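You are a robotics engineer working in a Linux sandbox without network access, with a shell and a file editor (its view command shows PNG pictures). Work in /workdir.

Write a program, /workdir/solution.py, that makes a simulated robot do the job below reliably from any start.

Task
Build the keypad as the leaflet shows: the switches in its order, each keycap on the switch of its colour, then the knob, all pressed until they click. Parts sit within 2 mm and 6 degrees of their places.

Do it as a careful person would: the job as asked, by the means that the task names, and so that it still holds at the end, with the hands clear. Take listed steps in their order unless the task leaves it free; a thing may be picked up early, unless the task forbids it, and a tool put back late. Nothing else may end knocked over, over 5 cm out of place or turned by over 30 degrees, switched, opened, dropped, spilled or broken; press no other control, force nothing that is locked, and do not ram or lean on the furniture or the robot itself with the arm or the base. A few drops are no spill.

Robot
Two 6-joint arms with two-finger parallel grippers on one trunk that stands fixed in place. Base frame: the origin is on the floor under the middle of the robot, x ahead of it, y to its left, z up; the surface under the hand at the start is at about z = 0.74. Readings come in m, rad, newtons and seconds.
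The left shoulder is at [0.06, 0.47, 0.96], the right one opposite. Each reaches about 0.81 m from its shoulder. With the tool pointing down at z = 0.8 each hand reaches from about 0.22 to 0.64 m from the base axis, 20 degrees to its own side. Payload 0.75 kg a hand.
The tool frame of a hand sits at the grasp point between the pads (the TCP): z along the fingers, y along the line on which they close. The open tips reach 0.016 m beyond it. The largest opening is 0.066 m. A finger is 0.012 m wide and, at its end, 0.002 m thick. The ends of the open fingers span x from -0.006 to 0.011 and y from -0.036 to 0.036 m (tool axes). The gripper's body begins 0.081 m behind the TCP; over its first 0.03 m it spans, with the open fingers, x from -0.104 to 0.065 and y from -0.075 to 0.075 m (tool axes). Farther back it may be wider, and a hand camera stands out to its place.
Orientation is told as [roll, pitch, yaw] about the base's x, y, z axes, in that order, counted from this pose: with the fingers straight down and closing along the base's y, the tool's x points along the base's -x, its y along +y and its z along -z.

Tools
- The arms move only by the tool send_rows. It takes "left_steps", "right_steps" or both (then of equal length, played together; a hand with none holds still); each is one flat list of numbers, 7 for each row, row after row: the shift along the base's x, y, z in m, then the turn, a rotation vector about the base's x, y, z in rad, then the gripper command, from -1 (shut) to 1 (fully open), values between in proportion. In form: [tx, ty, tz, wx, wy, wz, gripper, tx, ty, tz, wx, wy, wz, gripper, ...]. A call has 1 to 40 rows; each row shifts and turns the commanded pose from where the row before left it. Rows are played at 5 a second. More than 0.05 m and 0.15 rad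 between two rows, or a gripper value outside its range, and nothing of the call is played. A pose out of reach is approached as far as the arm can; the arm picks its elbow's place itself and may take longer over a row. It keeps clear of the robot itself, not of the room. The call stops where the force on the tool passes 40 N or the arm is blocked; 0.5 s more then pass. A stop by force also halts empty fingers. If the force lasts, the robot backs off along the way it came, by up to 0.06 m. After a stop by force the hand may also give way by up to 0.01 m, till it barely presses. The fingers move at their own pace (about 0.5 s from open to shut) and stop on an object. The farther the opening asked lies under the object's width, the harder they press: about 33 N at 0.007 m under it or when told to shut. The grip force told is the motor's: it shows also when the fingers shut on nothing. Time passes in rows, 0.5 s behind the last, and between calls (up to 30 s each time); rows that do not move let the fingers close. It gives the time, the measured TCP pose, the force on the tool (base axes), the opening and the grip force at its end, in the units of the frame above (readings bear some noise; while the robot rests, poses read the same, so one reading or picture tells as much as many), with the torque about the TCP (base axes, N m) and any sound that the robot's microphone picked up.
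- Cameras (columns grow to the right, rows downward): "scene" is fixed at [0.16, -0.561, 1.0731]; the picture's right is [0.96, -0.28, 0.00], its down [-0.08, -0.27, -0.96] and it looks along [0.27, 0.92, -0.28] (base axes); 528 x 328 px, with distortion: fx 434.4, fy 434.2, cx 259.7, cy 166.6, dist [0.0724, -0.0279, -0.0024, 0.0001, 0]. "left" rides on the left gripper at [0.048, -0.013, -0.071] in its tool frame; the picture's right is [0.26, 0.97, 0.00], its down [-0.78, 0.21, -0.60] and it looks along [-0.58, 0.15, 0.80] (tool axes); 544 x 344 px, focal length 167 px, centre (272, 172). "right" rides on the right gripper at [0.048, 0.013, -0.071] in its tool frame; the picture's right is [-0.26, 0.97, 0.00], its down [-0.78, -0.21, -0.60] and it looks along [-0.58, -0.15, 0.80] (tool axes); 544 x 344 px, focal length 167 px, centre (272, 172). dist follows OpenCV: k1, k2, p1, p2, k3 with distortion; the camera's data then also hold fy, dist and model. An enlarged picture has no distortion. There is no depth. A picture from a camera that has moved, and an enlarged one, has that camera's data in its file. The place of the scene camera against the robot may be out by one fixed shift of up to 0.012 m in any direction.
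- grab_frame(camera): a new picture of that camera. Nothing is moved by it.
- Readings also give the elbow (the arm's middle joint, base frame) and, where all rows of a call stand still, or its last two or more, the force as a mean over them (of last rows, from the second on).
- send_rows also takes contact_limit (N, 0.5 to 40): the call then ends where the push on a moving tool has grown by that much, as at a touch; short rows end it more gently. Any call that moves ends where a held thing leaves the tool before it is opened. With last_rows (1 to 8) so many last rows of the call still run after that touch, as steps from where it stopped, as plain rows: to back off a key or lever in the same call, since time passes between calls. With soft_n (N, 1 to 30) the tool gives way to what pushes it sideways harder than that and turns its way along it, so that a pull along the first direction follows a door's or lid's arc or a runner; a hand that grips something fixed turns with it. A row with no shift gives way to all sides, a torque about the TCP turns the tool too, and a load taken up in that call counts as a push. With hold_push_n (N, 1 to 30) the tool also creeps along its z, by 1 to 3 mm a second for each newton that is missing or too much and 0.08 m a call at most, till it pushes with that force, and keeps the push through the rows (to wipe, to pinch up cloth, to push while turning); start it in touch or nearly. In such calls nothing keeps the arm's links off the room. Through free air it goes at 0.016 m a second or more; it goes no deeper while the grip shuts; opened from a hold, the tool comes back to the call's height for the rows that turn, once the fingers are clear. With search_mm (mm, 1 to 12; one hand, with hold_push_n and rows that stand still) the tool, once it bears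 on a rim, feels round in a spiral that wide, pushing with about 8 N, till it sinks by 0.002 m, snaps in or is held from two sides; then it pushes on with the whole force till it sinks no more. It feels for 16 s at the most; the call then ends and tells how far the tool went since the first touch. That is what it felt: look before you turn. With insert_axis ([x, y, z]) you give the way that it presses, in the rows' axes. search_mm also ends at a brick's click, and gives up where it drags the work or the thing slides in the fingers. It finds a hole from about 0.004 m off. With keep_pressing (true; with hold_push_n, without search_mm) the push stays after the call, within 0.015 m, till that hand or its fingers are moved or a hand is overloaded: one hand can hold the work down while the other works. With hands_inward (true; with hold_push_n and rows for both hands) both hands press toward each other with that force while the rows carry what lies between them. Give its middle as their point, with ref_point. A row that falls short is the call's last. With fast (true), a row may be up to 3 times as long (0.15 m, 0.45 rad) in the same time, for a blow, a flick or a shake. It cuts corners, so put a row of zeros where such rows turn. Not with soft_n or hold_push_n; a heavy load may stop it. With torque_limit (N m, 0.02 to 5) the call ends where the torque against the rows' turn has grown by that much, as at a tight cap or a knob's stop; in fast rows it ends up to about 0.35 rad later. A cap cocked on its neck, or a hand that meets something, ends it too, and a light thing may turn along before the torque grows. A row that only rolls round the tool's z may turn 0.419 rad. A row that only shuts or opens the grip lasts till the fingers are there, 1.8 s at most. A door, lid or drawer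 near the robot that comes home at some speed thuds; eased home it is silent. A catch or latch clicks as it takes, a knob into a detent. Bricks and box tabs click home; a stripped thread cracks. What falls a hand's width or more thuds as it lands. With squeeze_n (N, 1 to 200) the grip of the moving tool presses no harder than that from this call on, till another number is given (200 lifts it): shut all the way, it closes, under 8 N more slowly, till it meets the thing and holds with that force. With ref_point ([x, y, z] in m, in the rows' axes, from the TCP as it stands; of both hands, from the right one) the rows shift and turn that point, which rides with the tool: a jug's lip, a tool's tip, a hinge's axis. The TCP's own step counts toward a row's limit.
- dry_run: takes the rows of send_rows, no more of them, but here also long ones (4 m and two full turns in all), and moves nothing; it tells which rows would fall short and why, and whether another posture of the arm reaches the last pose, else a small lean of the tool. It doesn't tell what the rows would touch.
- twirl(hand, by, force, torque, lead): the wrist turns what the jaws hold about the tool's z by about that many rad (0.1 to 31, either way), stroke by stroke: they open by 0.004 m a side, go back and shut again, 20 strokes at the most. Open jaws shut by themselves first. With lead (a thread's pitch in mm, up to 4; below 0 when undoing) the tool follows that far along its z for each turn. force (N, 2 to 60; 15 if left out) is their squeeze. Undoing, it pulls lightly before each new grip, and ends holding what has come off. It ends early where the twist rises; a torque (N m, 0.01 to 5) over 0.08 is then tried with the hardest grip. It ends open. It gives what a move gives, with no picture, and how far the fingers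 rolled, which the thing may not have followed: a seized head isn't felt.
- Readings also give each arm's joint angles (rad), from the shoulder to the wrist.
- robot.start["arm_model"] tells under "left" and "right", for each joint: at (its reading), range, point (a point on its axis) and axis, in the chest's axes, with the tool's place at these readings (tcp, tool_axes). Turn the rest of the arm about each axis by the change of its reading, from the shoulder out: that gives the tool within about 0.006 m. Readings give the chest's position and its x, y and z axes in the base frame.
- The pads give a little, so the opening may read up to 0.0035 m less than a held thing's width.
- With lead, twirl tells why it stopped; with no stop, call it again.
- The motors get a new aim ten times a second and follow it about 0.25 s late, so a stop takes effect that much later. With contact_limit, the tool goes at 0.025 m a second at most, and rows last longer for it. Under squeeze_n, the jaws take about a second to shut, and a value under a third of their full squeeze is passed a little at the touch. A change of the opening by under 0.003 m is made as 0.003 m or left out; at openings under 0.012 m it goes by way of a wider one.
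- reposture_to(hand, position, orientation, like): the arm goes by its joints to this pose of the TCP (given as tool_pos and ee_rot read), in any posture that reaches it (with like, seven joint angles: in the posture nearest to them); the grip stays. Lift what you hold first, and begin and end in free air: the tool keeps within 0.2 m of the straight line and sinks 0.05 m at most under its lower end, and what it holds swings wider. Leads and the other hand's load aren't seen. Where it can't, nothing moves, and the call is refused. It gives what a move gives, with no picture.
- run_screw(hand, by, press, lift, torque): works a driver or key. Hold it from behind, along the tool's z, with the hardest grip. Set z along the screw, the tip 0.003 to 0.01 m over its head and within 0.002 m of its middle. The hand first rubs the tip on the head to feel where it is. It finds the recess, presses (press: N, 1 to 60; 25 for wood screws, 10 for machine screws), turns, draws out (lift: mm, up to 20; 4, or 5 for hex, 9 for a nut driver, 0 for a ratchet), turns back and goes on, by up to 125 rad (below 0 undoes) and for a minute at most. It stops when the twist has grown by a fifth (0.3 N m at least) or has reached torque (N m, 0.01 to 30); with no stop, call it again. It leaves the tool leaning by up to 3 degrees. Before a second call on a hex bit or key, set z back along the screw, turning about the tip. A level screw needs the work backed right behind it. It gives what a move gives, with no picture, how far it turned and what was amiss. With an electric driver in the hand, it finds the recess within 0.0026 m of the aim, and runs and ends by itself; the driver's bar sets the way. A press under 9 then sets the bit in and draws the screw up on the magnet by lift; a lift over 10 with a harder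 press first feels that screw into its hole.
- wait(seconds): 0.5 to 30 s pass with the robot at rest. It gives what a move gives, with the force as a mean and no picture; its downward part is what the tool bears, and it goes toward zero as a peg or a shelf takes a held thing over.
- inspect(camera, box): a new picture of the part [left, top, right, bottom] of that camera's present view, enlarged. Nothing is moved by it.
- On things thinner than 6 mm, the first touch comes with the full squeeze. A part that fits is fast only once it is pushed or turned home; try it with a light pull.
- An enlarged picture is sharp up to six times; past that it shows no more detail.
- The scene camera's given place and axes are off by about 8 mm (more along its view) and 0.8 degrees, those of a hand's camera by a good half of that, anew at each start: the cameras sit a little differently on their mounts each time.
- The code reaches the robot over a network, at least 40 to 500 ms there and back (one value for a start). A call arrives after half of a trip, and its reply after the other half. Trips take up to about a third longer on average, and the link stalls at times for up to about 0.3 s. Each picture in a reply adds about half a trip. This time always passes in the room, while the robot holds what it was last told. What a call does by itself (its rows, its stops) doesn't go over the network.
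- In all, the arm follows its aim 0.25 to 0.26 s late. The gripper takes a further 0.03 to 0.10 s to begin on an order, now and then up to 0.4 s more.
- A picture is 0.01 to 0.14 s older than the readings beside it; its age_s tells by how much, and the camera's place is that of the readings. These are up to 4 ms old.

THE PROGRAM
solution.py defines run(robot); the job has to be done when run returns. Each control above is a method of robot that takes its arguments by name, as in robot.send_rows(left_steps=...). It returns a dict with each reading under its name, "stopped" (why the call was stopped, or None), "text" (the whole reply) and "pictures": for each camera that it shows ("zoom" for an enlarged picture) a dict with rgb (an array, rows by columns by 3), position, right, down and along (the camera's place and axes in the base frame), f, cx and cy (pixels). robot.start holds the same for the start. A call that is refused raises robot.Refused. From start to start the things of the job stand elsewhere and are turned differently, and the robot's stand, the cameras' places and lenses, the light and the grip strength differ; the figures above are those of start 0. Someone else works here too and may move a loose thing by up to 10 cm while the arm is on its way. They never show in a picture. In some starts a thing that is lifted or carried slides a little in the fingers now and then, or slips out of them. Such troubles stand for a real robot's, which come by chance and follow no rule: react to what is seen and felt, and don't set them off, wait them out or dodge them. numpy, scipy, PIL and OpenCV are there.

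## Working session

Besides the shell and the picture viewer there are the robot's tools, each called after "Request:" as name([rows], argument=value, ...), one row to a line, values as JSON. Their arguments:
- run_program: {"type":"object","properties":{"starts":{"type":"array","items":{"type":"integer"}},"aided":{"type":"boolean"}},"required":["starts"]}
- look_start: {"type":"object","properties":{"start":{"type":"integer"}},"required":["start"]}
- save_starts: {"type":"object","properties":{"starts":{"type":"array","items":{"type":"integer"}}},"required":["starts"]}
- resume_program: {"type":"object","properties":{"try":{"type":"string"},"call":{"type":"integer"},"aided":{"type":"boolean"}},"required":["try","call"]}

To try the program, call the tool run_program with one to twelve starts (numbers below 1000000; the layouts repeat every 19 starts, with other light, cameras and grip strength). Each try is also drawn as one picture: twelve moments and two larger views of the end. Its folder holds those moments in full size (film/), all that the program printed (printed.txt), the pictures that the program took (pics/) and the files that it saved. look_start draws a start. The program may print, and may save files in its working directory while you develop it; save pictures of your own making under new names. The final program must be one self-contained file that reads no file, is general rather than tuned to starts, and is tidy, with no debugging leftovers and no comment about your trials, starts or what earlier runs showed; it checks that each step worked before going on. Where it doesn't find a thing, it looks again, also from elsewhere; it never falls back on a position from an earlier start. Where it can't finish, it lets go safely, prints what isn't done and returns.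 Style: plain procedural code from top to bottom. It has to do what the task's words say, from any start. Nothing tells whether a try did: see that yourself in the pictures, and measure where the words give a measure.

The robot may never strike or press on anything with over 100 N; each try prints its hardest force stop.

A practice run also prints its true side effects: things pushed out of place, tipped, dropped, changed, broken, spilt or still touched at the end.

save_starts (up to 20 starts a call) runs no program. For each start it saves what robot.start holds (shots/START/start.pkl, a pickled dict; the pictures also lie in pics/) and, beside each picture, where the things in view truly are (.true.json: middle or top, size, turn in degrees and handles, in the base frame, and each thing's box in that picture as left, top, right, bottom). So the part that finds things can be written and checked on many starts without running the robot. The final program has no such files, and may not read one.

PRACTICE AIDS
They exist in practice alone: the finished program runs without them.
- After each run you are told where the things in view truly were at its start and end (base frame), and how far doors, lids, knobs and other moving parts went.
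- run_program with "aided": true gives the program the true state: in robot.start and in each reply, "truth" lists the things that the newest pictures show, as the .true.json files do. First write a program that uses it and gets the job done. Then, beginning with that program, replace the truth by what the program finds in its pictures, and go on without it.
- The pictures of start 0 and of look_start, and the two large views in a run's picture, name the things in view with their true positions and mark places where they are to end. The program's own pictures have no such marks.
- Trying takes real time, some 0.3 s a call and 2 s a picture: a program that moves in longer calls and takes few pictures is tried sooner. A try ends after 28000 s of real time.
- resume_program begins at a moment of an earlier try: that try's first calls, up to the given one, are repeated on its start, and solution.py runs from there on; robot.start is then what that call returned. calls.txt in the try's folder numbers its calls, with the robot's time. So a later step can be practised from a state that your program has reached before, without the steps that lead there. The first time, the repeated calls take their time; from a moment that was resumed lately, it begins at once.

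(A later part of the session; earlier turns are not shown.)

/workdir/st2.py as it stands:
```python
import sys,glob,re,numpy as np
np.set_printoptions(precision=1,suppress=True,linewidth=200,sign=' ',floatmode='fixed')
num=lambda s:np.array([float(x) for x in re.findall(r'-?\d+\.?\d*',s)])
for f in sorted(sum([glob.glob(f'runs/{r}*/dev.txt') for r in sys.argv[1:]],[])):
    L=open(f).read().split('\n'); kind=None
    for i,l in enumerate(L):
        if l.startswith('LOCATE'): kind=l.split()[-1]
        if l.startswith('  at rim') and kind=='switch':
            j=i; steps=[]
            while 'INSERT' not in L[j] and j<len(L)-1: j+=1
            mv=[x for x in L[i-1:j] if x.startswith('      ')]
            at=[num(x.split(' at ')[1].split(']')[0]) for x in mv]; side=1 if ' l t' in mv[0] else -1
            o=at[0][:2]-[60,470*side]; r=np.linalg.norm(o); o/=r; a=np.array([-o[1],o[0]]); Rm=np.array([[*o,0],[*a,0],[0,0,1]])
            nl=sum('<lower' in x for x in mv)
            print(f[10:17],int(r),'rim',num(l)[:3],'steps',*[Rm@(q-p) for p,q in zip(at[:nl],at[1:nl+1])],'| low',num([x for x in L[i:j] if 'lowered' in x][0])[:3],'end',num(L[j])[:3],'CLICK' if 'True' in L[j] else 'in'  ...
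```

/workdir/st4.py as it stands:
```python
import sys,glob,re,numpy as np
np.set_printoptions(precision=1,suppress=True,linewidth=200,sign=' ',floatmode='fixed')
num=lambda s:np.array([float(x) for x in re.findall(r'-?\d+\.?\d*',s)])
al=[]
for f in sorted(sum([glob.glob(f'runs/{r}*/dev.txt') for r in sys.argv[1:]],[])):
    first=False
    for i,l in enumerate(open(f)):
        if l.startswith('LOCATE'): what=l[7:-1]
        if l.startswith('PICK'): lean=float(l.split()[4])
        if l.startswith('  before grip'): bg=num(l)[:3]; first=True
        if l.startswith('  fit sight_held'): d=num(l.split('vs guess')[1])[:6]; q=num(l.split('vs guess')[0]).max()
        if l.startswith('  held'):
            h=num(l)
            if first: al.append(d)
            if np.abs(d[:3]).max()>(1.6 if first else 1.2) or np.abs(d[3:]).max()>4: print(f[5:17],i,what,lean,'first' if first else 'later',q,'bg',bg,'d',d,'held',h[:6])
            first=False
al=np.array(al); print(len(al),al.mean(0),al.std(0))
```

```bash
cd /workdir && cat > rep.py <<'EOF'
import sys,glob,re,numpy as np
num=lambda s:np.array([float(x) for x in re.findall(r'-?\d+\.?\d*',s)])
for f in sorted(sum([glob.glob(f'runs/{r}*/dev.txt') for r in sys.argv[1:]],[])):
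    L=open(f).read().split('\n'); c=lambda s:sum(s in l for l in L)
    low={}
    for l in L:
        if l.startswith('  fit '):
            n=l.split()[1]; q=num(l.split('vs guess')[0]).max()
            if q<{'sight_part':.45,'sight_held':.4,'sight_seated':.4,'locate_case':.6}.get(n,0): low[n]=low.get(n,0)+1
    odd=[(i+1,l.split('!!')[1][:60]) for i,l in enumerate(L) if '!!' in l and "['heard: snap']" not in l]
    F=max(num(l.split(' F ')[1].split(']')[0])[2] for l in L if ' F [' in l)
    print(f[5:17],'ins',c('INSERT sw'),c('INSERT cap'),c('INSERT kn'),'push',c('PUSH True'),c('PUSH False'),'loc',c('LOCATE'),'relay',c(' relay'),'aside',c('ASIDE True True'),'LOST',c('ASIDE')-c('ASIDE True True'),'deep',c('TOO DEEP'),'no',c('  NO '),'case',c('fit locate_case')//2,'shift',c('SHIFT'),'Fmax',F,low,*odd[:4])
EOF
python3 rep.py 028; python3 st2.py 028 | awk '{print $NF}' | sort | uniq -c;  python3 st4.py 028; grep -h "pressed True" runs/028*/dev.txt | tr -d '[]' | awk '{print int($5/5)*5}' | sort -n | uniq -c | tr '\n' ';'
```

```text
028_start247 ins 5 5 2 push 1 0 loc 12 relay 1 aside 1 LOST 0 deep 0 no 0 case 1 shift 0 Fmax 21.7 {}
028_start249 ins 6 5 1 push 4 0 loc 16 relay 4 aside 5 LOST 0 deep 0 no 0 case 2 shift 1 Fmax 25.9 {}
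028_start251 ins 5 5 1 push 0 0 loc 11 relay 0 aside 0 LOST 0 deep 0 no 0 case 2 shift 1 Fmax 23.2 {}
028_start255 ins 5 5 1 push 3 0 loc 15 relay 3 aside 3 LOST 0 deep 0 no 0 case 1 shift 0 Fmax 25.6 {'sight_part': 1}
028_start256 ins 5 5 1 push 2 0 loc 14 relay 2 aside 2 LOST 0 deep 0 no 0 case 1 shift 0 Fmax 24.7 {'sight_part': 1}
028_start257 ins 6 5 3 push 4 0 loc 13 relay 1 aside 1 LOST 0 deep 0 no 0 case 1 shift 0 Fmax 24.5 {'sight_part': 1}
028_start260 ins 6 5 1 push 3 0 loc 13 relay 1 aside 1 LOST 0 deep 0 no 0 case 1 shift 0 Fmax 25.7 {'sight_part': 1}
028_start261 ins 6 5 1 push 6 0 loc 12 relay 0 aside 0 LOST 0 deep 0 no 1 case 1 shift 0 Fmax 27.7 {'sight_part': 1}
028_start263 ins 5 5 1 push 2 0 loc 12 relay 0 aside 0 LOST 0 deep 0 no 0 case 1 shift 0 Fmax 26.1 {'sight_part': 1}
028_start264 ins 6 5 1 push 1 0 loc 15 relay 3 aside 4 LOST 0 deep 0 no 0 case 1 shift 0 Fmax 25.5 {'sight_held': 6}
028_start265 ins 5 5 1 push 0 0 loc 12 relay 0 aside 0 LOST 0 deep 0 no 0 case 1 shift 0 Fmax 30.2 {'sight_part': 1}
028_start266 ins 6 5 1 push 3 0 loc 12 relay 1 aside 1 LOST 0 deep 0 no 0 case 1 shift 0 Fmax 29.1 {} (382, " ['stopped in row 2 (left hand): the force on the tool passe")
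     34 CLICK
      5 MISS
     27 in
028_start247 86 green switch 0.0 first 0.59 bg [-0.1  0.9  0.2] d [ 0.4 -0.7 -1.9  0.6  0.2  0.4] held [-0.5  0.2  0.3 -0.3  0.6  0.4]
028_start247 98 green switch 0.0 later 0.56 bg [-0.1  0.9  0.2] d [-0.3  2.6  4.6  0.2 -0.0  0.1] held [-0.6  0.2  0.5 -0.3  0.8  0.5]
028_start247 165 red switch 0.0 first 0.59 bg [-0.1 -0.1  0.1] d [-0.1  3.2  4.3  2.0 -0.1  0.2] held [-0.6  0.2  0.1 -0.1  2.0  0.2]
028_start247 177 red switch 0.0 later 0.54 bg [-0.1 -0.1  0.1] d [-0.3  2.6  4.4 -0.2 -0.1  0.1] held [-0.6  0.2  0.2  0.1  1.8  0.3]
028_start247 296 blue switch 0.0 later 0.58 bg [ 0.0 -0.0  0.0] d [-0.1  1.2  2.0  0.3  0.0  0.1] held [-0.3  0.2 -0.1 -0.1  1.6  0.3]
028_start247 386 yellow switch 0.0 first 0.6 bg [ 0.4  0.3  1.1] d [ 0.1  1.2  1.9 -0.1 -0.0  0.2] held [-0.4  0.2 -1.2  0.1 -0.1  0.2]
028_start247 398 yellow switch 0.0 later 0.61 bg [ 0.4  0.3  1.1] d [-0.1  1.2  2.2  0.2 -0.0  0.1] held [-0.4  0.2 -1.3  0.1  0.1  0.2]
028_start247 506 red cap 0.0 first 0.55 bg [ 0.0  0.2  0.3] d [ 0.4 -0.8 -2.6  2.7  0.2  0.1] held [-0.4  0.2 -1.7 -0.4  2.7  0.1]
028_start247 518 red cap 0.0 later 0.51 bg [ 0.0  0.2  0.3] d [ 0.1 -1.1 -1.9  0.3  0.4  0.1] held [-0.6  0.1 -1.5 -0.8  3.0  0.2]
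028_start247 527 red cap 0.0 later 0.54 bg [ 0.0  0.2  0.3] d [ 0.0 -0.6 -1.5  0.8  0.6  0.3] held [-1.2 -0.0 -0.8 -1.5  3.7  0.6]
028_start247 602 white cap 0.13 later 0.69 bg [-0.3  0.2  0.9] d [ 0.2 -1.0 -2.3 -0.1  0.1  0.1] held [ 1.6  0.1 -2.9 -0.1 -6.1  0.5]
028_start247 662 blue cap 0.0 later 0.53 bg [ 0.3 -1.4 -0.6] d [-0.3  1.5  2.4 -0.0  0.6  0.2] held [-0.3  0.1 -0.8 -0.8  2.3  0.2]
028_start247 711 yellow cap 0.0 first 0.6 bg [ 0.4  0.2  0.5] d [ 0.1  0.9  2.0 -0.7  0.5  0.1] held [-0.2  0.3 -1.6 -0.5 -0.7  0.1]
028_start247 772 black knob 0.0 first 0.78 bg [-0.1  0.6  0.5] d [ 1.0 -0.2 -2.6  0.7  1.0  0.0] held [-0.1  0.1 -5.9 -0.0  1.2  0.0]
028_start247 784 black knob 0.0 later 0.78 bg [-0.1  0.6  0.5] d [ 1.1 -0.5 -2.2 -0.0  0.0 -0.0] held [-0.1  0.1 -5.9 -0.1  1.2  0.0]
028_start247 801 black knob 0.0 later 0.77 bg [-0.1  0.6  0.5] d [ 1.1 -0.5 -2.2 -0.0 -0.0 -0.0] held [-0.1  0.1 -5.9 -0.1  1.2  0.0]
028_start249 126 green switch 0.0 first 0.9 bg [ 1.2 -1.9 -0.1] d [ 0.1 -1.2  2.7 -0.2 -0.1  0.2] held [-1.3  0.2  0.8 -0.1  0.2  0.2]
028_start249 138 green switch 0.0 later 0.93 bg [ 1.2 -1.9 -0.1] d [ 0.6 -2.3  4.3 -0.0 -0.1  0.0] held [-1.2  0.2  0.8 -0.3  0.3  0.3]
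028_start249 156 green switch 0.0 later 0.89 bg [ 1.2 -1.9 -0.1] d [ 0.2 -1.2  2.4 -0.7 -0.1  0.1] held [-1.3  0.2  1.0 -0.5  1.0  0.3]
028_start249 168 green switch 0.0 later 0.87 bg [ 1.2 -1.9 -0.1] d [ 0.5 -2.4  4.3 -0.1 -0.1  0.1] held [-1.3  0.2  0.9 -0.6  1.0  0.4]
028_start249 242 red switch 0.0 first 0.89 bg [-0.5 -1.3  0.6] d [-0.4  0.7 -2.1 -0.4 -0.1  0.2] held [-0.0  0.2 -0.3 -0.1  0.4  0.2]
028_start249 254 red switch 0.0 later 0.92 bg [-0.5 -1.3  0.6] d [ 0.2 -1.2  2.3  0.2 -0.1  0.1] held [-0.1  0.1 -0.1 -0.2  0.2  0.3]
028_start249 427 white switch 0.13 later 0.84 bg [-1.1  0.0 -0.7] d [ 0.5 -2.0  4.7  0.1 -0.2  0.1] held [ 1.8  0.1  0.1 -0.5 -6.7  0.3]
028_start249 506 blue switch 0.26 first 0.77 bg [ 1.6 -0.7 -0.1] d [-0.4 -0.3 -2.6 -1.0  0.3 -0.2] held [ -1.1   0.1  -1.2   0.2 -13.8  -0.2]
028_start249 682 yellow switch 0.0 first 0.91 bg [ 0.3 -0.4  0.5] d [-0.0 -1.5  2.0  0.7 -0.3  0.3] held [-0.7  0.2 -0.5 -0.2 -0.8  0.3]
028_start249 694 yellow switch 0.0 later 0.9 bg [ 0.3 -0.4  0.5] d [ 0.4 -2.3  4.5  0.2 -0.1  0.1] held [-0.7  0.1 -0.4 -0.3 -1.0  0.3]
028_start249 703 yellow switch 0.0 later 0.92 bg [ 0.3 -0.4  0.5] d [ 0.2 -1.1  2.2  0.1 -0.1 -0.0] held [-0.7  0.1 -0.4 -0.3 -1.1  0.3]
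028_start249 760 green cap 0.0 first 0.7 bg [-0.5  1.4 -0.2] d [ 0.3 -1.7 -2.7  0.3 -0.3 -0.5] held [ 1.0  0.2 -1.4  0.3  0.3 -0.5]
028_start249 772 green cap 0.0 later 0.59 bg [-0.5  1.4 -0.2] d [ 0.1 -1.2 -2.1  0.0  0.1  0.0] held [ 1.0  0.2 -1.3  0.2  0.3 -0.5]
028_start249 819 red cap 0.0 first 0.66 bg [-0.8  0.2  0.4] d [-0.3  1.9  4.2 -1.1 -0.0 -0.2] held [ 1.3  0.2 -1.6  0.1 -1.1 -0.2]
028_start249 840 red cap 0.0 later 0.58 bg [-0.8  0.2  0.4] d [-0.4  2.5  4.0  0.1 -0.2  0.1] held [ 1.2  0.3 -2.0  0.2  2.6  0.3]
028_start249 915 white cap 0.26 later 0.75 bg [-1.1 -0.9  1.2] d [-0.2  2.0  2.0 -0.6  0.2  0.1] held [-2.3  0.0 -2.0 -0.1 16.7  0.8]
028_start249 924 white cap 0.26 later 0.71 bg [-1.1 -0.9  1.2] d [-0.1  1.5  1.6 -0.1 -0.1  0.1] held [-2.1  0.1 -2.2 -0.1 16.6  0.9]
028_start249 933 white cap 0.26 later 0.77 bg [-1.1 -0.9  1.2] d [-0.2  3.8  4.0  0.1  0.1 -0.1] held [-2.4 -0.0 -1.8 -0.2 16.7  0.8]
028_start249 980 blue cap 0.0 first 0.61 bg [ 0.3 -0.5  0.4] d [-0.1  3.0  4.2 -0.2  0.1  0.0] held [-1.0  0.3 -1.6 -0.1 -0.2  0.0]
028_start249 992 blue cap 0.0 later 0.55 bg [ 0.3 -0.5  0.4] d [-0.2  1.3  2.0  3.4 -0.0  0.2] held [-1.1  0.2 -1.9 -0.4  3.1  0.2]
028_start249 1010 blue cap 0.0 later 0.46 bg [ 0.3 -0.5  0.4] d [-0.3  1.0  2.7 -2.2 -0.3 -0.1] held [ 0.4  0.5 -3.8  0.1  1.2 -0.0]
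028_start249 1094 yellow cap 0.0 first 0.69 bg [-0.5  0.8  0.7] d [-0.4  1.4 -3.5 -2.9  0.5  0.5] held [ 0.7  0.2 -2.9  0.3  3.0  0.5]
028_start249 1106 yellow cap 0.0 later 0.77 bg [-0.5  0.8  0.7] d [ 0.3 -2.5  4.5  2.9 -0.1  0.1] held [ 0.8  0.2 -2.6  0.5  0.0  0.5]
028_start249 1115 yellow cap 0.0 later 0.81 bg [-0.5  0.8  0.7] d [ 0.2 -1.2  2.3  0.2 -0.0  0.0] held [ 0.8  0.2 -2.6  0.5 -0.2  0.5]
028_start249 1163 black knob 0.0 first 0.9 bg [ 0.1  0.6  0.4] d [ 0.9 -0.0  2.6 -0.9  0.6 -0.0] held [ 0.1  0.2 -5.0  1.0 -0.5  0.0]
028_start251 148 green switch 0.13 first 0.82 bg [ 0.2  0.7  0.7] d [ 0.1 -1.4  3.0  0.6 -0.2  0.2] held [-0.1  0.2 -0.5 -0.2 -8.1  0.2]
028_start251 160 green switch 0.13 later 0.87 bg [ 0.2  0.7  0.7] d [ 0.3 -0.8  2.4 -0.1 -0.2  0.1] held [-0.1  0.2 -0.5 -0.4 -8.0  0.3]
028_start251 230 red switch 0.0 first 0.68 bg [-0.4 -0.9  1.0] d [-0.2  3.3  4.4  0.8  0.0  0.1] held [-0.7  0.2 -0.8 -0.1  0.8  0.1]
028_start251 251 red switch 0.0 later 0.6 bg [-0.4 -0.9  1.0] d [-0.3  1.2  2.6 -0.9 -0.0 -0.0] held [-0.8  0.2 -0.6 -0.1  1.2  0.1]
028_start251 319 white switch 0.0 later 0.64 bg [ 0.1 -0.1  0.3] d [-0.8  2.8  5.3 -0.5  0.2  0.0] held [-0.4  0.1  0.1 -0.1  0.6  0.3]
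028_start251 328 white switch 0.0 later 0.63 bg [ 0.1 -0.1  0.3] d [-0.6  2.2  4.6 -0.1  0.1 -0.1] held [-0.5  0.1  0.2 -0.2  0.5  0.2]
028_start251 376 blue switch 0.0 first 0.56 bg [ 0.3  0.4  0.2] d [-0.1  1.9  2.1  1.2  0.2  0.2] held [-1.1  0.1 -0.0 -0.3  1.2  0.2]
028_start251 388 blue switch 0.0 later 0.56 bg [ 0.3  0.4  0.2] d [-0.7  2.4  4.5 -0.2  0.1 -0.0] held [-1.1  0.1  0.1 -0.5  1.0  0.2]
028_start251 459 yellow switch 0.0 first 0.73 bg [-0.3  0.4  0.9] d [-0.3 -0.1  2.3  0.6  0.2 -0.1] held [ 1.5  0.1 -0.6 -0.2  0.6 -0.1]
028_start251 471 yellow switch 0.0 later 0.66 bg [-0.3  0.4  0.9] d [ 0.2 -1.1 -2.0 -0.1  0.3 -0.0] held [ 1.4  0.0 -0.5 -0.5  0.4 -0.1]
028_start251 480 yellow switch 0.0 later 0.71 bg [-0.3  0.4  0.9] d [-0.6  2.3  4.4 -0.1  0.1 -0.1] held [ 1.5  0.1 -0.5 -0.6  0.3 -0.2]
028_start251 527 green cap 0.0 first 0.72 bg [ 0.6  0.1  0.8] d [-0.2  1.0  2.0 -1.2  0.4 -0.2] held [-0.5  0.1 -2.0 -0.3 -1.2 -0.2]
028_start251 539 green cap 0.0 later 0.69 bg [ 0.6  0.1  0.8] d [-0.3  1.0  1.9  2.1 -0.2  0.1] held [-0.5  0.2 -2.4 -0.3  0.8 -0.1]
028_start251 548 green cap 0.0 later 0.65 bg [ 0.6  0.1  0.8] d [-0.3  1.1  2.0  1.6 -0.1  0.1] held [-0.6  0.2 -2.6 -0.3  2.5  0.0]
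028_start251 557 green cap 0.0 later 0.66 bg [ 0.6  0.1  0.8] d [ 0.3 -1.2 -2.0 -0.1  0.1  0.1] held [-0.6  0.2 -2.5 -0.3  2.4  0.1]
028_start251 605 red cap 0.0 first 0.73 bg [-0.5  0.1  0.3] d [ 0.0  1.0  1.7 -0.2  0.2 -0.3] held [ 0.5  0.3 -1.8 -0.2 -0.2 -0.3]
028_start251 617 red cap 0.0 later 0.65 bg [-0.5  0.1  0.3] d [-0.3  1.2  2.0  3.2 -0.2  0.4] held [ 0.4  0.3 -2.0 -0.3  3.0  0.1]
028_start251 626 red cap 0.0 later 0.67 bg [-0.5  0.1  0.3] d [-0.2  1.1  1.9  0.1 -0.3 -0.0] held [ 0.5  0.4 -2.2 -0.0  3.1  0.1]
028_start251 683 white cap 0.0 first 0.81 bg [ 0.4  0.4 -0.3] d [-0.2  1.9  3.2 -1.4  0.4  0.1] held [-0.1  0.4 -1.9 -0.3 -1.4  0.1]
028_start251 695 white cap 0.0 later 0.73 bg [ 0.4  0.4 -0.3] d [-0.4  1.1  2.3 -0.6  0.1 -0.1] held [-0.1  0.4 -1.8 -0.3 -2.0  0.0]
028_start251 704 white cap 0.0 later 0.7 bg [ 0.4  0.4 -0.3] d [-0.4  1.1  2.5  0.0  0.2 -0.1] held [-0.2  0.3 -1.6 -0.5 -2.1 -0.1]
028_start251 752 blue cap 0.0 first 0.68 bg [ 0.8 -0.7  0.1] d [ 0.1  1.3  2.1 -0.5  0.2 -0.1] held [-1.0  0.3 -1.2 -0.1 -0.5 -0.1]
028_start251 820 yellow cap 0.0 first 0.84 bg [-0.3  0.4 -0.1] d [ 0.3 -0.7 -2.2 -0.6  0.1 -0.2] held [-0.1  0.0 -0.8 -0.0 -0.6 -0.2]
028_start251 832 yellow cap 0.0 later 0.78 bg [-0.3  0.4 -0.1] d [ 0.2 -1.0 -2.0 -0.5  0.0 -0.0] held [-0.2 -0.0 -0.6  0.0 -1.1 -0.2]
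028_start251 891 black knob 0.0 later 0.77 bg [ 0.8 -0.2 -0.1] d [ 0.9 -0.2 -2.0 -0.2 -0.1  0.0] held [-1.6  0.1 -4.8 -0.3 -0.6 -0.0]
028_start255 117 green switch 0.0 first 0.68 bg [ 0.6 -0.1  0.8] d [-2.2  0.9  2.7  0.1  0.7  0.2] held [-1.8  0.2 -0.1 -0.2  0.7  0.2]
028_start255 129 green switch 0.0 later 0.75 bg [ 0.6 -0.1  0.8] d [-1.1  0.1  2.1 -0.3 -0.8 -0.1] held [-1.7  0.2 -0.2 -0.2 -0.2  0.1]
028_start255 244 red switch 0.0 first 0.7 bg [-0.5 -0.3 -0.3] d [-3.8  1.2  4.5  0.0  0.9  0.3] held [-1.1  0.3  0.6 -0.3  0.8  0.3]
028_start255 256 red switch 0.0 later 0.67 bg [-0.5 -0.3 -0.3] d [-1.2  0.2  2.0  0.0  0.3  0.1] held [-1.1  0.3  0.4 -0.5  1.1  0.4]
028_start255 265 red switch 0.0 later 0.73 bg [-0.5 -0.3 -0.3] d [-2.2  0.3  4.1 -0.7 -1.6 -0.1] held [-0.8  0.4  0.1 -0.5 -0.6  0.3]
028_start255 274 red switch 0.0 later 0.7 bg [-0.5 -0.3 -0.3] d [-1.2  0.1  2.2 -0.1 -0.1 -0.1] held [-0.8  0.3  0.2 -0.5 -0.7  0.3]
028_start255 348 white switch 0.0 first 0.77 bg [ 0.3 -0.5 -0.1] d [ 0.5  0.3 -2.4  0.2  1.0  0.1] held [-1.2  0.2  0.1 -0.2  1.0  0.1]
028_start255 360 white switch 0.0 later 0.64 bg [ 0.3 -0.5 -0.1] d [ 1.0 -0.2 -1.6 -0.3 -0.8 -0.0] held [-1.4  0.1  0.6 -0.2  0.1  0.1]
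028_start255 457 blue switch 0.0 later 0.66 bg [ 0.1 -0.2 -0.1] d [-2.4  0.5  4.4  0.1 -0.1  0.0] held [-1.3  0.2 -0.1  0.1  0.7  0.2]
028_start255 466 blue switch 0.0 later 0.76 bg [ 0.1 -0.2 -0.1] d [-1.0  0.1  1.9 -0.5 -0.9 -0.0] held [-1.1  0.3 -0.4  0.1 -0.4  0.2]
028_start255 584 yellow switch 0.0 later 0.68 bg [ 0.2  0.1  0.6] d [-1.3  0.2  2.5  0.0  0.0 -0.2] held [-1.3  0.2 -0.7 -0.3  0.5 -0.1]
028_start255 593 yellow switch 0.0 later 0.63 bg [ 0.2  0.1  0.6] d [-2.4  0.3  4.5 -0.3 -0.4 -0.1] held [-1.3  0.1 -0.5 -0.4  0.0 -0.2]
028_start255 677 green cap 0.0 first 0.68 bg [-1.4 -0.4  0.1] d [-2.8  0.9  3.4 -0.7 -0.3 -0.1] held [ 0.8  0.2 -2.1 -0.5 -0.6 -0.1]
028_start255 767 red cap 0.0 first 0.76 bg [-0.6 -0.6  0.2] d [-2.5  1.1  1.7 -1.0 -1.1 -0.2] held [-1.0  0.3 -1.7 -0.5 -1.4 -0.2]
028_start255 779 red cap 0.0 later 0.77 bg [-0.6 -0.6  0.2] d [ 1.1 -0.1 -2.3 -0.2  0.3 -0.0] held [-0.9  0.3 -1.7 -0.8 -1.3 -0.2]
028_start255 788 red cap 0.0 later 0.74 bg [-0.6 -0.6  0.2] d [ 1.1 -0.2 -2.1 -0.3  0.1 -0.1] held [-1.0  0.2 -1.6 -1.1 -1.4 -0.3]
028_start255 797 red cap 0.0 later 0.8 bg [-0.6 -0.6  0.2] d [-1.1  0.1  2.1 -0.1  0.3 -0.1] held [-1.0  0.2 -1.7 -1.3 -1.1 -0.3]
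028_start255 911 blue cap 0.0 first 0.79 bg [-0.6 -0.1 -0.1] d [ 0.2  0.6 -2.2 -0.7 -0.9 -0.2] held [-0.6  0.3 -0.9 -0.2 -1.1 -0.2]
028_start255 923 blue cap 0.0 later 0.77 bg [-0.6 -0.1 -0.1] d [-1.1  0.1  2.2 -0.3  0.2 -0.2] held [-0.6  0.3 -1.0 -0.6 -1.0 -0.3]
028_start255 932 blue cap 0.0 later 0.74 bg [-0.6 -0.1 -0.1] d [-1.2  0.1  2.3 -0.4  0.1 -0.0] held [-0.6  0.2 -0.9 -1.0 -1.0 -0.4]
028_start255 941 blue cap 0.0 later 0.76 bg [-0.6 -0.1 -0.1] d [-1.1  0.1  2.1 -0.2  0.1 -0.1] held [-0.6  0.2 -1.1 -1.1 -1.0 -0.5]
028_start255 989 yellow cap 0.0 first 0.72 bg [-0.8  0.3  0.6] d [-2.3  1.0  3.1 -0.3 -0.3  0.2] held [-0.6  0.3 -0.7 -0.2 -0.4  0.2]
028_start255 1001 yellow cap 0.0 later 0.72 bg [-0.8  0.3  0.6] d [-1.3  0.1  2.5 -0.3  0.1 -0.2] held [-0.7  0.2 -0.5 -0.5 -0.5 -0.0]
028_start255 1010 yellow cap 0.0 later 0.73 bg [-0.8  0.3  0.6] d [ 0.9 -0.3 -1.8 -0.1 -0.1  0.5] held [-0.9 -0.1 -0.1 -0.5 -0.6  0.5]
028_start255 1019 yellow cap 0.0 later 0.75 bg [-0.8  0.3  0.6] d [ 1.2 -0.2 -2.2  0.2 -0.0  0.1] held [-0.9 -0.1 -0.1 -0.3 -0.5  0.6]
028_start255 1102 black knob 0.0 first 0.85 bg [-0.0  0.1 -0.4] d [ 0.5  0.0 -2.5  1.1  1.1 -0.0] held [-0.8  0.1 -4.9 -0.3  1.5  0.0]
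028_start255 1114 black knob 0.0 later 0.91 bg [-0.0  0.1 -0.4] d [-1.9  1.5  4.8 -1.5 -1.7 -0.0] held [-0.8  0.1 -4.4  0.2 -0.7 -0.0]
028_start255 1123 black knob 0.0 later 0.9 bg [-0.0  0.1 -0.4] d [ 0.9 -0.7 -2.2  0.1 -0.1 -0.0] held [-0.9  0.1 -4.4  0.3 -0.7 -0.0]
028_start256 115 green switch 0.0 first 0.58 bg [-0.0  0.8 -0.3] d [ 2.5  0.7  3.1  0.2 -1.4  0.1] held [-1.6 -0.1  1.3 -0.1  1.4  0.1]
028_start256 127 green switch 0.0 later 0.66 bg [-0.0  0.8 -0.3] d [ 1.3  0.8  3.7 -0.3  1.3  0.1] held [-1.0  0.1  0.5  0.1  0.1  0.1]
028_start256 248 red switch 0.0 first 0.68 bg [-0.2  0.4  0.1] d [ 2.4  0.9  4.4 -0.3 -0.3  0.1] held [-0.3  0.2  0.1  0.3  0.3  0.1]
028_start256 260 red switch 0.0 later 0.7 bg [-0.2  0.4  0.1] d [ 1.0  0.5  2.4 -0.3 -0.0  0.2] held [-0.4  0.1  0.2  0.5  0.3  0.3]
028_start256 314 white switch 0.13 first 0.75 bg [-0.3  0.3  0.4] d [ 0.9  0.7 -2.4 -0.3  1.2  0.3] held [-0.7  0.2 -1.1 -0.2  8.7  0.3]
028_start256 490 yellow switch 0.0 later 0.89 bg [ 0.2 -0.3  0.0] d [ 0.9  0.5 -2.2 -0.1 -0.0  0.0] held [-0.1  0.0 -0.1 -0.5 -0.3  0.3]
028_start256 549 green cap 0.13 later 0.76 bg [-0.4 -0.4 -0.0] d [-1.6 -0.9  3.2 -0.1 -0.6 -0.2] held [-0.1  0.3 -2.1 -0.2  6.2 -0.2]
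< truncated lines 117-170 >
...-0.5] d [-1.6  2.5  4.5  0.0  0.1  0.0] held [-1.3  0.2  0.8 -0.1  0.0  0.0]
028_start261 192 red switch 0.0 later 0.61 bg [ 0.7 -0.3 -0.5] d [-1.6  1.9  4.5  0.1  0.1  0.0] held [-1.4  0.2  0.8 -0.1  0.2  0.1]
028_start261 259 white switch 0.0 first 0.79 bg [-0.5 -0.5 -0.2] d [ 0.7 -0.4 -1.6  0.7  0.4  0.1] held [ 0.0  0.2  0.9 -0.1  0.8  0.1]
028_start261 271 white switch 0.0 later 0.8 bg [-0.5 -0.5 -0.2] d [-1.6  1.9  4.1  0.6  0.3  0.1] held [ 0.1  0.2  0.7 -0.1  1.4  0.1]
028_start261 280 white switch 0.0 later 0.76 bg [-0.5 -0.5 -0.2] d [ 0.7 -0.9 -2.0 -0.1 -0.0 -0.1] held [-0.0  0.2  0.9 -0.1  1.3  0.1]
028_start261 289 white switch 0.0 later 0.79 bg [-0.5 -0.5 -0.2] d [-1.6  2.0  4.2 -0.0  0.1 -0.0] held [ 0.0  0.2  0.8 -0.2  1.3  0.1]
028_start261 317 white switch 0.0 later 0.76 bg [-0.5 -0.5 -0.2] d [-1.7  2.1  4.0  0.3  0.1  0.0] held [ 0.0  0.2  0.9 -0.3  2.8  0.2]
028_start261 326 white switch 0.0 later 0.8 bg [-0.5 -0.5 -0.2] d [ 0.7 -0.9 -1.9  0.0  0.1 -0.0] held [-0.1  0.2  1.1 -0.4  2.8  0.1]
028_start261 393 blue switch 0.0 first 0.67 bg [-0.4 -0.6  0.1] d [ 0.7 -0.1 -2.1  0.2  0.2  0.0] held [-0.4  0.3  0.2 -0.1  0.3  0.0]
028_start261 405 blue switch 0.0 later 0.66 bg [-0.4 -0.6  0.1] d [-1.6  1.9  4.5  0.2  0.2  0.2] held [-0.4  0.3  0.2 -0.2  0.5  0.3]
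028_start261 514 yellow switch 0.0 first 0.88 bg [ 0.4 -0.2 -0.2] d [ 0.7 -1.2  2.3 -0.7 -0.5  0.1] held [-0.6  0.2  0.5 -0.2  0.8  0.1]
028_start261 526 yellow switch 0.0 later 0.9 bg [ 0.4 -0.2 -0.2] d [-0.8  0.9 -2.1 -0.1 -0.1 -0.0] held [-0.6  0.2  0.5 -0.2  1.0  0.1]
028_start261 597 green cap 0.0 first 0.59 bg [ 0.6 -0.7 -0.3] d [ 1.1 -0.8 -2.1 -0.5  0.1 -0.0] held [-0.5  0.4 -0.7 -0.3 -0.4 -0.0]
028_start261 609 green cap 0.0 later 0.63 bg [ 0.6 -0.7 -0.3] d [-0.8  0.9  1.9  1.9  1.4  0.1] held [-0.5  0.4 -0.9 -0.8  1.8  0.1]
028_start261 618 green cap 0.0 later 0.64 bg [ 0.6 -0.7 -0.3] d [ 0.9 -1.1 -2.3 -0.3  0.3 -0.1] held [-0.4  0.3 -1.1 -1.1  1.7 -0.0]
028_start261 677 red cap 0.0 later 0.64 bg [-0.7  0.1  0.3] d [-0.9  1.1  2.2  2.0  1.3  0.2] held [ 0.3  0.2 -0.4 -0.9  1.8 -0.2]
028_start261 735 white cap 0.0 first 0.83 bg [-0.2 -0.5 -0.3] d [-1.5  2.4  4.5 -1.3 -0.1 -0.2] held [-0.3  0.3 -0.6 -0.4 -1.2 -0.2]
028_start261 765 white cap 0.0 later 0.68 bg [-0.2 -0.5 -0.3] d [-0.7  0.8  1.9  1.4  0.8 -0.1] held [-0.3  0.1 -0.8 -1.3  0.4 -0.5]
028_start261 862 blue cap 0.13 later 0.61 bg [-0.2 -0.2  0.2] d [-0.6  0.7  2.0  1.3  0.6  0.3] held [ 0.3  0.3 -2.1  0.3 -5.5 -0.0]
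028_start261 921 yellow cap 0.0 later 0.7 bg [-0.8 -0.8  0.4] d [ 0.5 -0.9 -2.3  2.2  0.7  0.2] held [-0.1  0.1 -0.8 -0.3  2.4  0.0]
028_start261 977 black knob 0.0 first 0.83 bg [ 0.8 -0.6  1.0] d [-1.5  0.9  2.7 -0.4  0.1 -0.0] held [-1.4  0.1 -5.5 -0.4 -0.2 -0.0]
028_start261 989 black knob 0.0 later 0.83 bg [ 0.8 -0.6  1.0] d [ 1.1 -0.4 -2.5  0.6  1.1 -0.0] held [-1.4  0.1 -5.8 -0.6  1.1 -0.0]
028_start261 998 black knob 0.0 later 0.84 bg [ 0.8 -0.6  1.0] d [ 1.1 -0.4 -2.3  0.2  0.1 -0.0] held [-1.4  0.1 -5.8 -0.5  1.3 -0.0]
028_start263 81 green switch 0.13 first 0.57 bg [ 0.4 -0.4  0.8] d [ 2.5  0.5  4.1  0.1 -0.7 -0.0] held [-0.3  0.4 -1.8 -0.1 -6.8 -0.0]
028_start263 102 green switch 0.13 later 0.55 bg [ 0.4 -0.4  0.8] d [-0.8 -0.4 -2.1  0.1 -0.3 -0.0] held [-0.7  0.3 -1.3 -0.2 -6.7 -0.0]
028_start263 180 red switch 0.0 first 0.58 bg [ 0.7 -0.1 -0.5] d [ 2.1  0.3  1.8 -0.3 -1.3 -0.2] held [-1.6  0.2  0.4  0.5  1.2 -0.2]
028_start263 192 red switch 0.0 later 0.55 bg [ 0.7 -0.1 -0.5] d [-0.9 -0.3 -1.6 -0.1  0.3  0.3] held [-1.8  0.1  1.0  0.6  0.9  0.1]
028_start263 333 blue switch 0.0 first 0.76 bg [-0.1  0.4 -0.6] d [-2.6 -0.7  3.6  0.3  0.7  0.1] held [-0.1  0.2  0.1  0.3  0.6  0.1]
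028_start263 345 blue switch 0.0 later 0.83 bg [-0.1  0.4 -0.6] d [ 1.2  0.5 -2.1  0.3 -0.8  0.0] held [-0.1  0.2  0.1  0.6 -0.2  0.1]
028_start263 418 yellow switch 0.0 first 0.76 bg [ 0.0  0.7  0.5] d [-0.7 -0.2  1.6  0.1  0.6  0.3] held [ 0.5  0.2 -0.9  0.2  0.6  0.3]
028_start263 430 yellow switch 0.0 later 0.84 bg [ 0.0  0.7  0.5] d [ 1.1  0.4 -1.7  0.2 -1.5  0.1] held [ 0.4  0.1 -0.4  0.2 -0.9  0.3]
028_start263 490 green cap 0.26 later 0.52 bg [-0.4  0.2  0.6] d [-0.6 -0.4 -2.4  0.0 -0.2 -0.1] held [  1.3   0.3  -3.4   0.1 -13.9  -0.3]
028_start263 549 red cap 0.0 later 0.63 bg [-0.3  0.1  0.4] d [ 1.1  0.5  2.3  0.2  0.6 -0.3] held [ 0.6  0.3 -3.3 -0.8 -1.7 -0.7]
028_start263 611 white cap 0.0 later 0.65 bg [-0.3  0.1  0.5] d [-1.6 -0.4  2.6  0.0 -2.7 -0.2] held [ 1.6  0.6 -4.1  0.2  0.2 -0.1]
028_start263 620 white cap 0.0 later 0.61 bg [-0.3  0.1  0.5] d [-1.6 -0.8  3.4  0.1 -0.7 -0.6] held [ 1.1  0.3 -2.9  0.2 -0.6 -0.6]
028_start263 680 blue cap 0.0 later 0.64 bg [ 0.5  0.2  0.1] d [ 1.2  0.6  2.3  0.2  0.5 -0.2] held [-0.2  0.2 -1.5 -0.5 -0.9 -0.5]
028_start263 689 blue cap 0.0 later 0.62 bg [ 0.5  0.2  0.1] d [ 1.1  0.5  2.2  0.1  0.3 -0.1] held [-0.2  0.2 -1.5 -0.7 -1.3 -0.5]
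028_start263 737 yellow cap 0.0 first 0.73 bg [-0.8  0.2  0.2] d [ 2.5  0.7  4.1 -0.2  1.3 -0.5] held [ 0.7  0.3 -1.4  0.1 -1.3 -0.5]
028_start263 749 yellow cap 0.0 later 0.62 bg [-0.8  0.2  0.2] d [ 2.6  1.0  4.5  0.3 -3.2  0.6] held [ 0.4  0.3 -1.3  0.1  1.9  0.2]
028_start263 758 yellow cap 0.0 later 0.61 bg [-0.8  0.2  0.2] d [ 2.5  1.0  4.2  0.1  0.1  0.3] held [ 0.4  0.2 -1.4  0.0  1.8  0.5]
028_start263 806 black knob 0.0 first 0.77 bg [-0.6 -0.2 -0.5] d [-0.9  0.8  2.4 -0.4 -0.6  0.0] held [ 0.6  0.1 -4.3  0.3 -0.7 -0.0]
028_start263 818 black knob 0.0 later 0.75 bg [-0.6 -0.2 -0.5] d [ 0.9 -0.7 -2.1  0.2 -0.1  0.0] held [ 0.5  0.1 -4.3  0.5 -0.6  0.0]
028_start264 127 green switch 0.0 first 0.88 bg [ 0.3 -0.3 -0.0] d [ 0.6  0.3 -2.6 -0.5  0.5 -0.1] held [-0.9 -0.1 -0.2  0.2  0.7 -0.1]
028_start264 139 green switch 0.0 later 0.87 bg [ 0.3 -0.3 -0.0] d [-1.6 -1.7  4.3 -0.1  0.1  0.0] held [-0.8 -0.1 -0.3  0.3  0.8 -0.0]
028_start264 223 red switch 0.0 first 0.82 bg [-0.1 -0.3  0.5] d [-0.7 -1.1  1.8 -0.5  0.5 -0.2] held [-0.0 -0.2 -0.7  0.1  0.7 -0.2]
028_start264 281 white switch 0.0 first 0.85 bg [ 1.1 -0.2 -0.4] d [ 0.7  0.5 -2.7  0.2 -0.1  0.0] held [-1.4 -0.1  0.1 -0.0 -0.2  0.0]
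028_start264 293 white switch 0.0 later 0.87 bg [ 1.1 -0.2 -0.4] d [ 0.8  0.8 -2.0  0.2 -0.3  0.0] held [-1.5 -0.1  0.3 -0.1 -0.6  0.1]
028_start264 346 blue switch 0.0 first 0.88 bg [ 0.2 -0.0 -0.2] d [ 0.7  0.5 -2.8 -0.4  0.4 -0.0] held [-0.6 -0.1 -0.2  0.1  0.5 -0.0]
028_start264 358 blue switch 0.0 later 0.86 bg [ 0.2 -0.0 -0.2] d [ 0.8  0.8 -2.0  0.2 -0.0 -0.1] held [-0.6 -0.1 -0.0  0.2  0.3 -0.1]
028_start264 375 blue switch 0.0 later 0.78 bg [ 0.2 -0.0 -0.2] d [-0.7 -0.8  2.5 -3.2  2.2 -0.3] held [-0.6 -0.2  0.3  0.4  4.2 -0.4]
028_start264 387 blue switch 0.0 later 0.8 bg [ 0.2 -0.0 -0.2] d [ 0.9  0.9 -2.1 -0.2  0.2 -0.0] held [-0.6 -0.2  0.3  0.5  4.5 -0.4]
028_start264 476 yellow switch 0.26 first 0.85 bg [ 0.0 -0.1  0.3] d [-0.6 -0.3  3.7 -0.2  0.3 -0.1] held [  2.1  -0.2  -1.9   0.2 -14.6  -0.1]
028_start264 488 yellow switch 0.26 later 0.87 bg [ 0.0 -0.1  0.3] d [-1.1 -0.7  5.4  0.8 -0.4 -0.1] held [  2.0  -0.1  -1.4   0.2 -15.5  -0.1]
028_start264 536 green cap 0.0 first 0.73 bg [ 0.7  0.3  0.2] d [-1.8 -2.0  3.0 -0.2  0.0 -0.2] held [-1.1 -0.1 -2.6 -0.1  0.2 -0.2]
028_start264 548 green cap 0.0 later 0.71 bg [ 0.7  0.3  0.2] d [-0.8 -0.8  2.2 -0.0 -0.1 -0.1] held [-1.1 -0.1 -2.6 -0.2  0.2 -0.3]
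028_start264 596 red cap 0.0 first 0.76 bg [-0.2 -0.6  0.8] d [-1.9 -2.2  4.1  0.0 -0.2 -0.2] held [-0.4  0.1 -2.1 -0.2 -0.1 -0.2]
028_start264 608 red cap 0.0 later 0.81 bg [-0.2 -0.6  0.8] d [-0.8 -0.9  2.5  0.2 -0.2 -0.1] held [-0.5  0.1 -1.8 -0.2 -0.4 -0.2]
028_start264 656 white cap 0.0 first 0.73 bg [-0.0 -0.7 -0.2] d [ 0.9  0.7 -3.1  0.2 -0.3 -0.1] held [-0.0 -0.2 -1.7 -0.1 -0.3 -0.1]
028_start264 668 white cap 0.0 later 0.77 bg [-0.0 -0.7 -0.2] d [ 0.6  0.8 -1.6  0.7  0.1 -0.2] held [-0.2 -0.0 -1.1  0.2 -0.9 -0.2]
028_start264 717 blue cap 0.0 first 0.31 bg [ 0.3 -0.4  1.0] d [-0.6 -1.7 -1.1  0.9  0.3 -0.7] held [-0.9 -0.6 -5.3  0.7 -0.6 -0.7]
028_start264 723 blue cap 0.0 later 0.37 bg [ 0.3 -0.4  1.0] d [-1.1 -1.5 -0.6 -1.0  0.8 -0.1] held [-3.2  0.4 -0.3  0.2  1.3 -0.1]
028_start264 735 blue cap 0.0 later 0.35 bg [ 0.3 -0.4  1.0] d [-1.4 -2.5  1.2  1.0  0.2 -0.7] held [-0.9 -0.7 -5.2  0.7 -0.8 -0.7]
028_start264 741 blue cap 0.0 later 0.37 bg [ 0.3 -0.4  1.0] d [-1.3 -2.5  1.2  0.9  0.1 -0.7] held [-0.9 -0.7 -5.2  0.6 -0.7 -0.7]
028_start264 786 blue cap 0.0 first 0.51 bg [-1.0  0.3 -0.3] d [ 0.6  1.2  2.3 -0.1 -0.5 -0.4] held [ 0.8 -0.3 -0.6  0.5  0.1 -0.4]
028_start264 798 blue cap 0.0 later 0.56 bg [-1.0  0.3 -0.3] d [-0.8 -0.8 -2.2 -0.2 -0.1 -0.0] held [ 0.8 -0.2 -0.6  0.7  0.1 -0.4]
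028_start264 807 blue cap 0.0 later 0.53 bg [-1.0  0.3 -0.3] d [ 1.5  1.5  3.7  1.8 -1.4 -0.0] held [ 1.1 -0.3 -1.3  0.9  2.4 -0.5]
028_start264 816 blue cap 0.0 later 0.55 bg [-1.0  0.3 -0.3] d [-0.7 -0.8 -1.8 -0.8  0.4  0.1] held [ 0.8 -0.2 -0.9  1.0  1.5 -0.4]
028_start264 867 yellow cap 0.26 first 0.79 bg [-0.5 -1.1 -0.3] d [-1.7 -2.5  2.7  1.1 -0.5  0.6] held [-1.1 -0.4 -2.9  0.2 13.7  0.6]
028_start264 879 yellow cap 0.26 later 0.88 bg [-0.5 -1.1 -0.3] d [-1.1 -1.1  2.0  0.3  0.1  0.1] held [-1.1 -0.3 -2.8  0.5 13.5  0.7]
028_start264 962 black knob 0.0 first 0.94 bg [-1.0  0.0  0.4] d [-2.6  0.5  4.8  0.0  0.5  0.0] held [ 0.5 -0.1 -5.0 -0.0  0.5  0.0]
028_start264 974 black knob 0.0 later 0.95 bg [-1.0  0.0  0.4] d [ 0.6 -0.0 -1.7  0.1 -0.9 -0.0] held [ 1.1 -0.1 -6.7  0.1 -0.5 -0.0]
028_start265 81 green switch 0.13 first 0.68 bg [ 1.1 -0.7  0.9] d [-0.6 -0.3 -2.9  0.0 -0.5  0.0] held [-0.6  0.1 -2.0 -0.0 -6.9  0.0]
028_start265 93 green switch 0.13 later 0.65 bg [ 1.1 -0.7  0.9] d [-0.6 -0.2 -1.6 -0.4  0.6 -0.1] held [-0.9  0.1 -1.3  0.3 -7.6 -0.1]
028_start265 141 red switch 0.0 first 0.62 bg [-0.8 -0.6  0.2] d [ 1.3  0.2  2.3  0.1 -0.7  0.2] held [ 0.7  0.1  0.1 -0.0  0.7  0.2]
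028_start265 153 red switch 0.0 later 0.65 bg [-0.8 -0.6  0.2] d [ 1.2  0.3  2.3 -0.0 -0.4  0.0] held [ 0.6  0.1  0.1  0.0  1.0  0.3]
028_start265 215 white switch 0.13 first 0.78 bg [-0.0 -0.1 -0.4] d [ 1.5  0.4  4.5  0.1 -0.8  0.1] held [ 0.8  0.1 -0.2 -0.0 -6.7  0.1]
028_start265 227 white switch 0.13 later 0.72 bg [-0.0 -0.1 -0.4] d [ 0.9  0.2  2.4 -0.2  0.1 -0.3] held [ 0.8  0.1 -0.1  0.2 -6.8 -0.1]
028_start265 304 blue switch 0.0 later 0.83 bg [-0.2 -0.1  0.2] d [ 1.1  0.2 -2.3 -0.2 -0.0  0.0] held [-0.3  0.1 -0.3 -0.4  0.3  0.5]
028_start265 313 blue switch 0.0 later 0.82 bg [-0.2 -0.1  0.2] d [ 1.1  0.3 -2.2 -0.0 -0.1 -0.0] held [-0.3  0.1 -0.3 -0.4  0.2  0.5]
028_start265 373 yellow switch 0.0 later 0.89 bg [ 0.4  0.7  0.4] d [-2.3 -0.5  4.8 -0.0 -0.5  0.1] held [-0.1  0.1 -0.3  0.0 -0.4  0.3]
028_start265 429 green cap 0.13 first 0.69 bg [ 0.7  0.9 -0.1] d [-0.6 -0.1  2.0  0.1 -1.3  0.1] held [-0.7  0.1 -1.6  0.0  6.1  0.1]
028_start265 441 green cap 0.13 later 0.71 bg [ 0.7  0.9 -0.1] d [ 1.4  0.3 -2.2  0.1 -0.1  0.1] held [-0.6  0.2 -1.7  0.1  6.0  0.2]
028_start265 509 red cap 0.13 later 0.64 bg [ 0.2  0.4  0.2] d [ 0.8  0.2  2.2  0.3 -0.2 -0.2] held [ 0.6 -0.1 -2.2 -0.8 -8.5 -0.5]
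028_start265 565 white cap 0.0 first 0.79 bg [-0.5 -0.0  0.3] d [-1.1 -0.2  1.7 -0.3 -0.2  0.9] held [ 0.5  0.0 -1.9 -0.3 -0.2  0.9]
028_start265 656 blue cap 0.0 later 0.58 bg [ 1.2 -0.1 -0.5] d [-1.6 -0.2 -1.6  0.2  2.5 -0.2] held [-1.6 -0.1  0.5 -0.3  1.3 -0.2]
028_start265 707 yellow cap 0.26 first 0.7 bg [-0.3  0.6 -0.1] d [ 0.7 -0.2  2.4  0.0 -0.6  0.5] held [  1.7   0.4  -1.8  -0.1 -14.3   0.5]
028_start265 803 black knob 0.0 first 0.81 bg [-0.2  0.8 -0.1] d [-2.3 -0.2  4.1  0.6  1.9 -0.0] held [ 0.1  0.2 -5.3  0.7  1.9 -0.0]
028_start266 98 green switch 0.0 later 0.65 bg [-0.4  0.4  0.5] d [ 0.2 -1.0 -2.2  1.2  0.1  0.2] held [ 0.2  0.2  0.0 -0.5  0.8  0.5]
028_start266 107 green switch 0.0 later 0.65 bg [-0.4  0.4  0.5] d [-0.2  1.1  2.2  0.2  0.1  0.0] held [ 0.2  0.2 -0.1 -0.6  1.0  0.5]
028_start266 116 green switch 0.0 later 0.65 bg [-0.4  0.4  0.5] d [-0.5  2.3  4.4  0.0  0.1  0.0] held [ 0.2  0.2 -0.1 -0.7  1.0  0.5]
028_start266 133 green switch 0.0 later 0.71 bg [-0.4  0.4  0.5] d [-0.2  1.1  2.2 -0.3  0.1 -0.1] held [ 0.2  0.2 -0.0 -0.7  0.7  0.5]
028_start266 145 green switch 0.0 later 0.65 bg [-0.4  0.4  0.5] d [-0.3  1.2  2.2  0.4  0.0  0.0] held [ 0.2  0.2  0.0 -0.8  1.1  0.5]
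028_start266 202 red switch 0.0 first 0.7 bg [ 0.2  0.0 -0.9] d [-0.3  2.6  4.2  1.0  0.0  0.2] held [-0.6  0.2  0.8 -0.1  1.0  0.1]
028_start266 281 white switch 0.0 first 0.7 bg [-0.8 -0.2 -0.7] d [ 0.3 -1.2 -2.3 -0.1  0.3  0.2] held [ 0.9  0.1  0.8 -0.3 -0.1  0.2]
028_start266 293 white switch 0.0 later 0.78 bg [-0.8 -0.2 -0.7] d [-0.5  2.2  4.4  0.7  0.2 -0.0] held [ 0.9  0.1  0.8 -0.5  0.5  0.1]
028_start266 361 blue switch 0.0 first 0.71 bg [ 0.2 -0.9 -0.8] d [-0.3  2.1  4.3  1.1  0.0  0.3] held [-0.1  0.2  1.0 -0.1  1.1  0.3]
028_start266 373 blue switch 0.0 later 0.61 bg [ 0.2 -0.9 -0.8] d [-0.2  1.1  2.0  0.5  0.0  0.1] held [-0.1  0.2  0.8 -0.2  1.5  0.4]
028_start266 479 yellow switch 0.0 first 0.73 bg [ 0.7 -0.5 -0.5] d [ 0.4 -1.0 -2.6 -0.4  0.1  0.1] held [-0.8  0.2  0.3 -0.0 -0.4  0.1]
028_start266 491 yellow switch 0.0 later 0.76 bg [ 0.7 -0.5 -0.5] d [-0.5  2.2  4.4  0.8 -0.0  0.1] held [-0.8  0.2  0.2 -0.1  0.4  0.1]
028_start266 552 green cap 0.0 later 0.68 bg [-0.9  0.3  0.3] d [-0.3  1.2  2.4  0.4  0.3 -0.0] held [ 1.1  0.2 -1.6 -0.8 -0.1 -0.1]
028_start266 601 red cap 0.0 first 0.51 bg [ 0.6 -0.0  0.3] d [-0.1  1.2  2.0  3.6  0.1  0.4] held [-0.8  0.1 -1.6 -0.4  3.6  0.4]
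028_start266 663 white cap 0.13 first 0.83 bg [-0.9  0.3 -0.5] d [-0.4 -0.0  2.5 -1.0  0.1  0.1] held [ 2.4 -0.0 -0.7  0.0 -8.4  0.1]
028_start266 735 blue cap 0.0 first 0.69 bg [-0.1 -0.2 -0.7] d [-0.1  0.6  1.8 -0.7  0.2 -0.2] held [ 0.7  0.2 -0.7 -0.2 -0.7 -0.1]
028_start266 747 blue cap 0.0 later 0.61 bg [-0.1 -0.2 -0.7] d [-0.2  0.8  1.7  0.8 -0.2 -0.2] held [ 0.9  0.3 -1.2 -0.1  0.2 -0.3]
028_start266 756 blue cap 0.0 later 0.6 bg [-0.1 -0.2 -0.7] d [-0.2  1.3  2.2  2.5 -0.2  0.3] held [ 0.7  0.3 -1.2  0.0  2.6 -0.1]
028_start266 765 blue cap 0.0 later 0.57 bg [-0.1 -0.2 -0.7] d [-0.4  0.3  1.8 -3.0 -0.1  0.2] held [ 2.7  0.6 -3.9  0.2 -0.3  0.1]
028_start266 814 yellow cap 0.0 first 0.76 bg [-0.6  0.8 -0.1] d [ 0.0  1.0  2.5 -0.2  0.3 -0.2] held [ 0.7  0.3 -0.6 -0.3 -0.2 -0.1]
028_start266 826 yellow cap 0.0 later 0.77 bg [-0.6  0.8 -0.1] d [-0.3  1.1  2.3  0.1  0.2 -0.1] held [ 0.7  0.2 -0.5 -0.6 -0.2 -0.2]
028_start266 835 yellow cap 0.0 later 0.79 bg [-0.6  0.8 -0.1] d [-0.3  1.1  2.2 -0.1  0.1 -0.1] held [ 0.7  0.2 -0.6 -0.7 -0.2 -0.3]
028_start266 890 black knob 0.0 first 0.82 bg [ 0.1 -0.4 -0.7] d [-0.9  0.5  2.3  1.1  1.1  0.0] held [-0.1  0.2 -4.2  0.3  1.6  0.0]
028_start266 920 black knob 0.0 later 0.79 bg [ 0.1 -0.4 -0.7] d [-1.1  0.4  2.2  0.0  0.0  0.0] held [-0.1  0.2 -4.2  0.4  1.6 -0.0]
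133 [-0.2  0.3  0.8  0.1  0.1  0.0] [ 1.1  1.0  2.4  0.9  0.7  0.2]
      2 5;     59 10;     45 15;     18 20;      7 25;      1 30;
```

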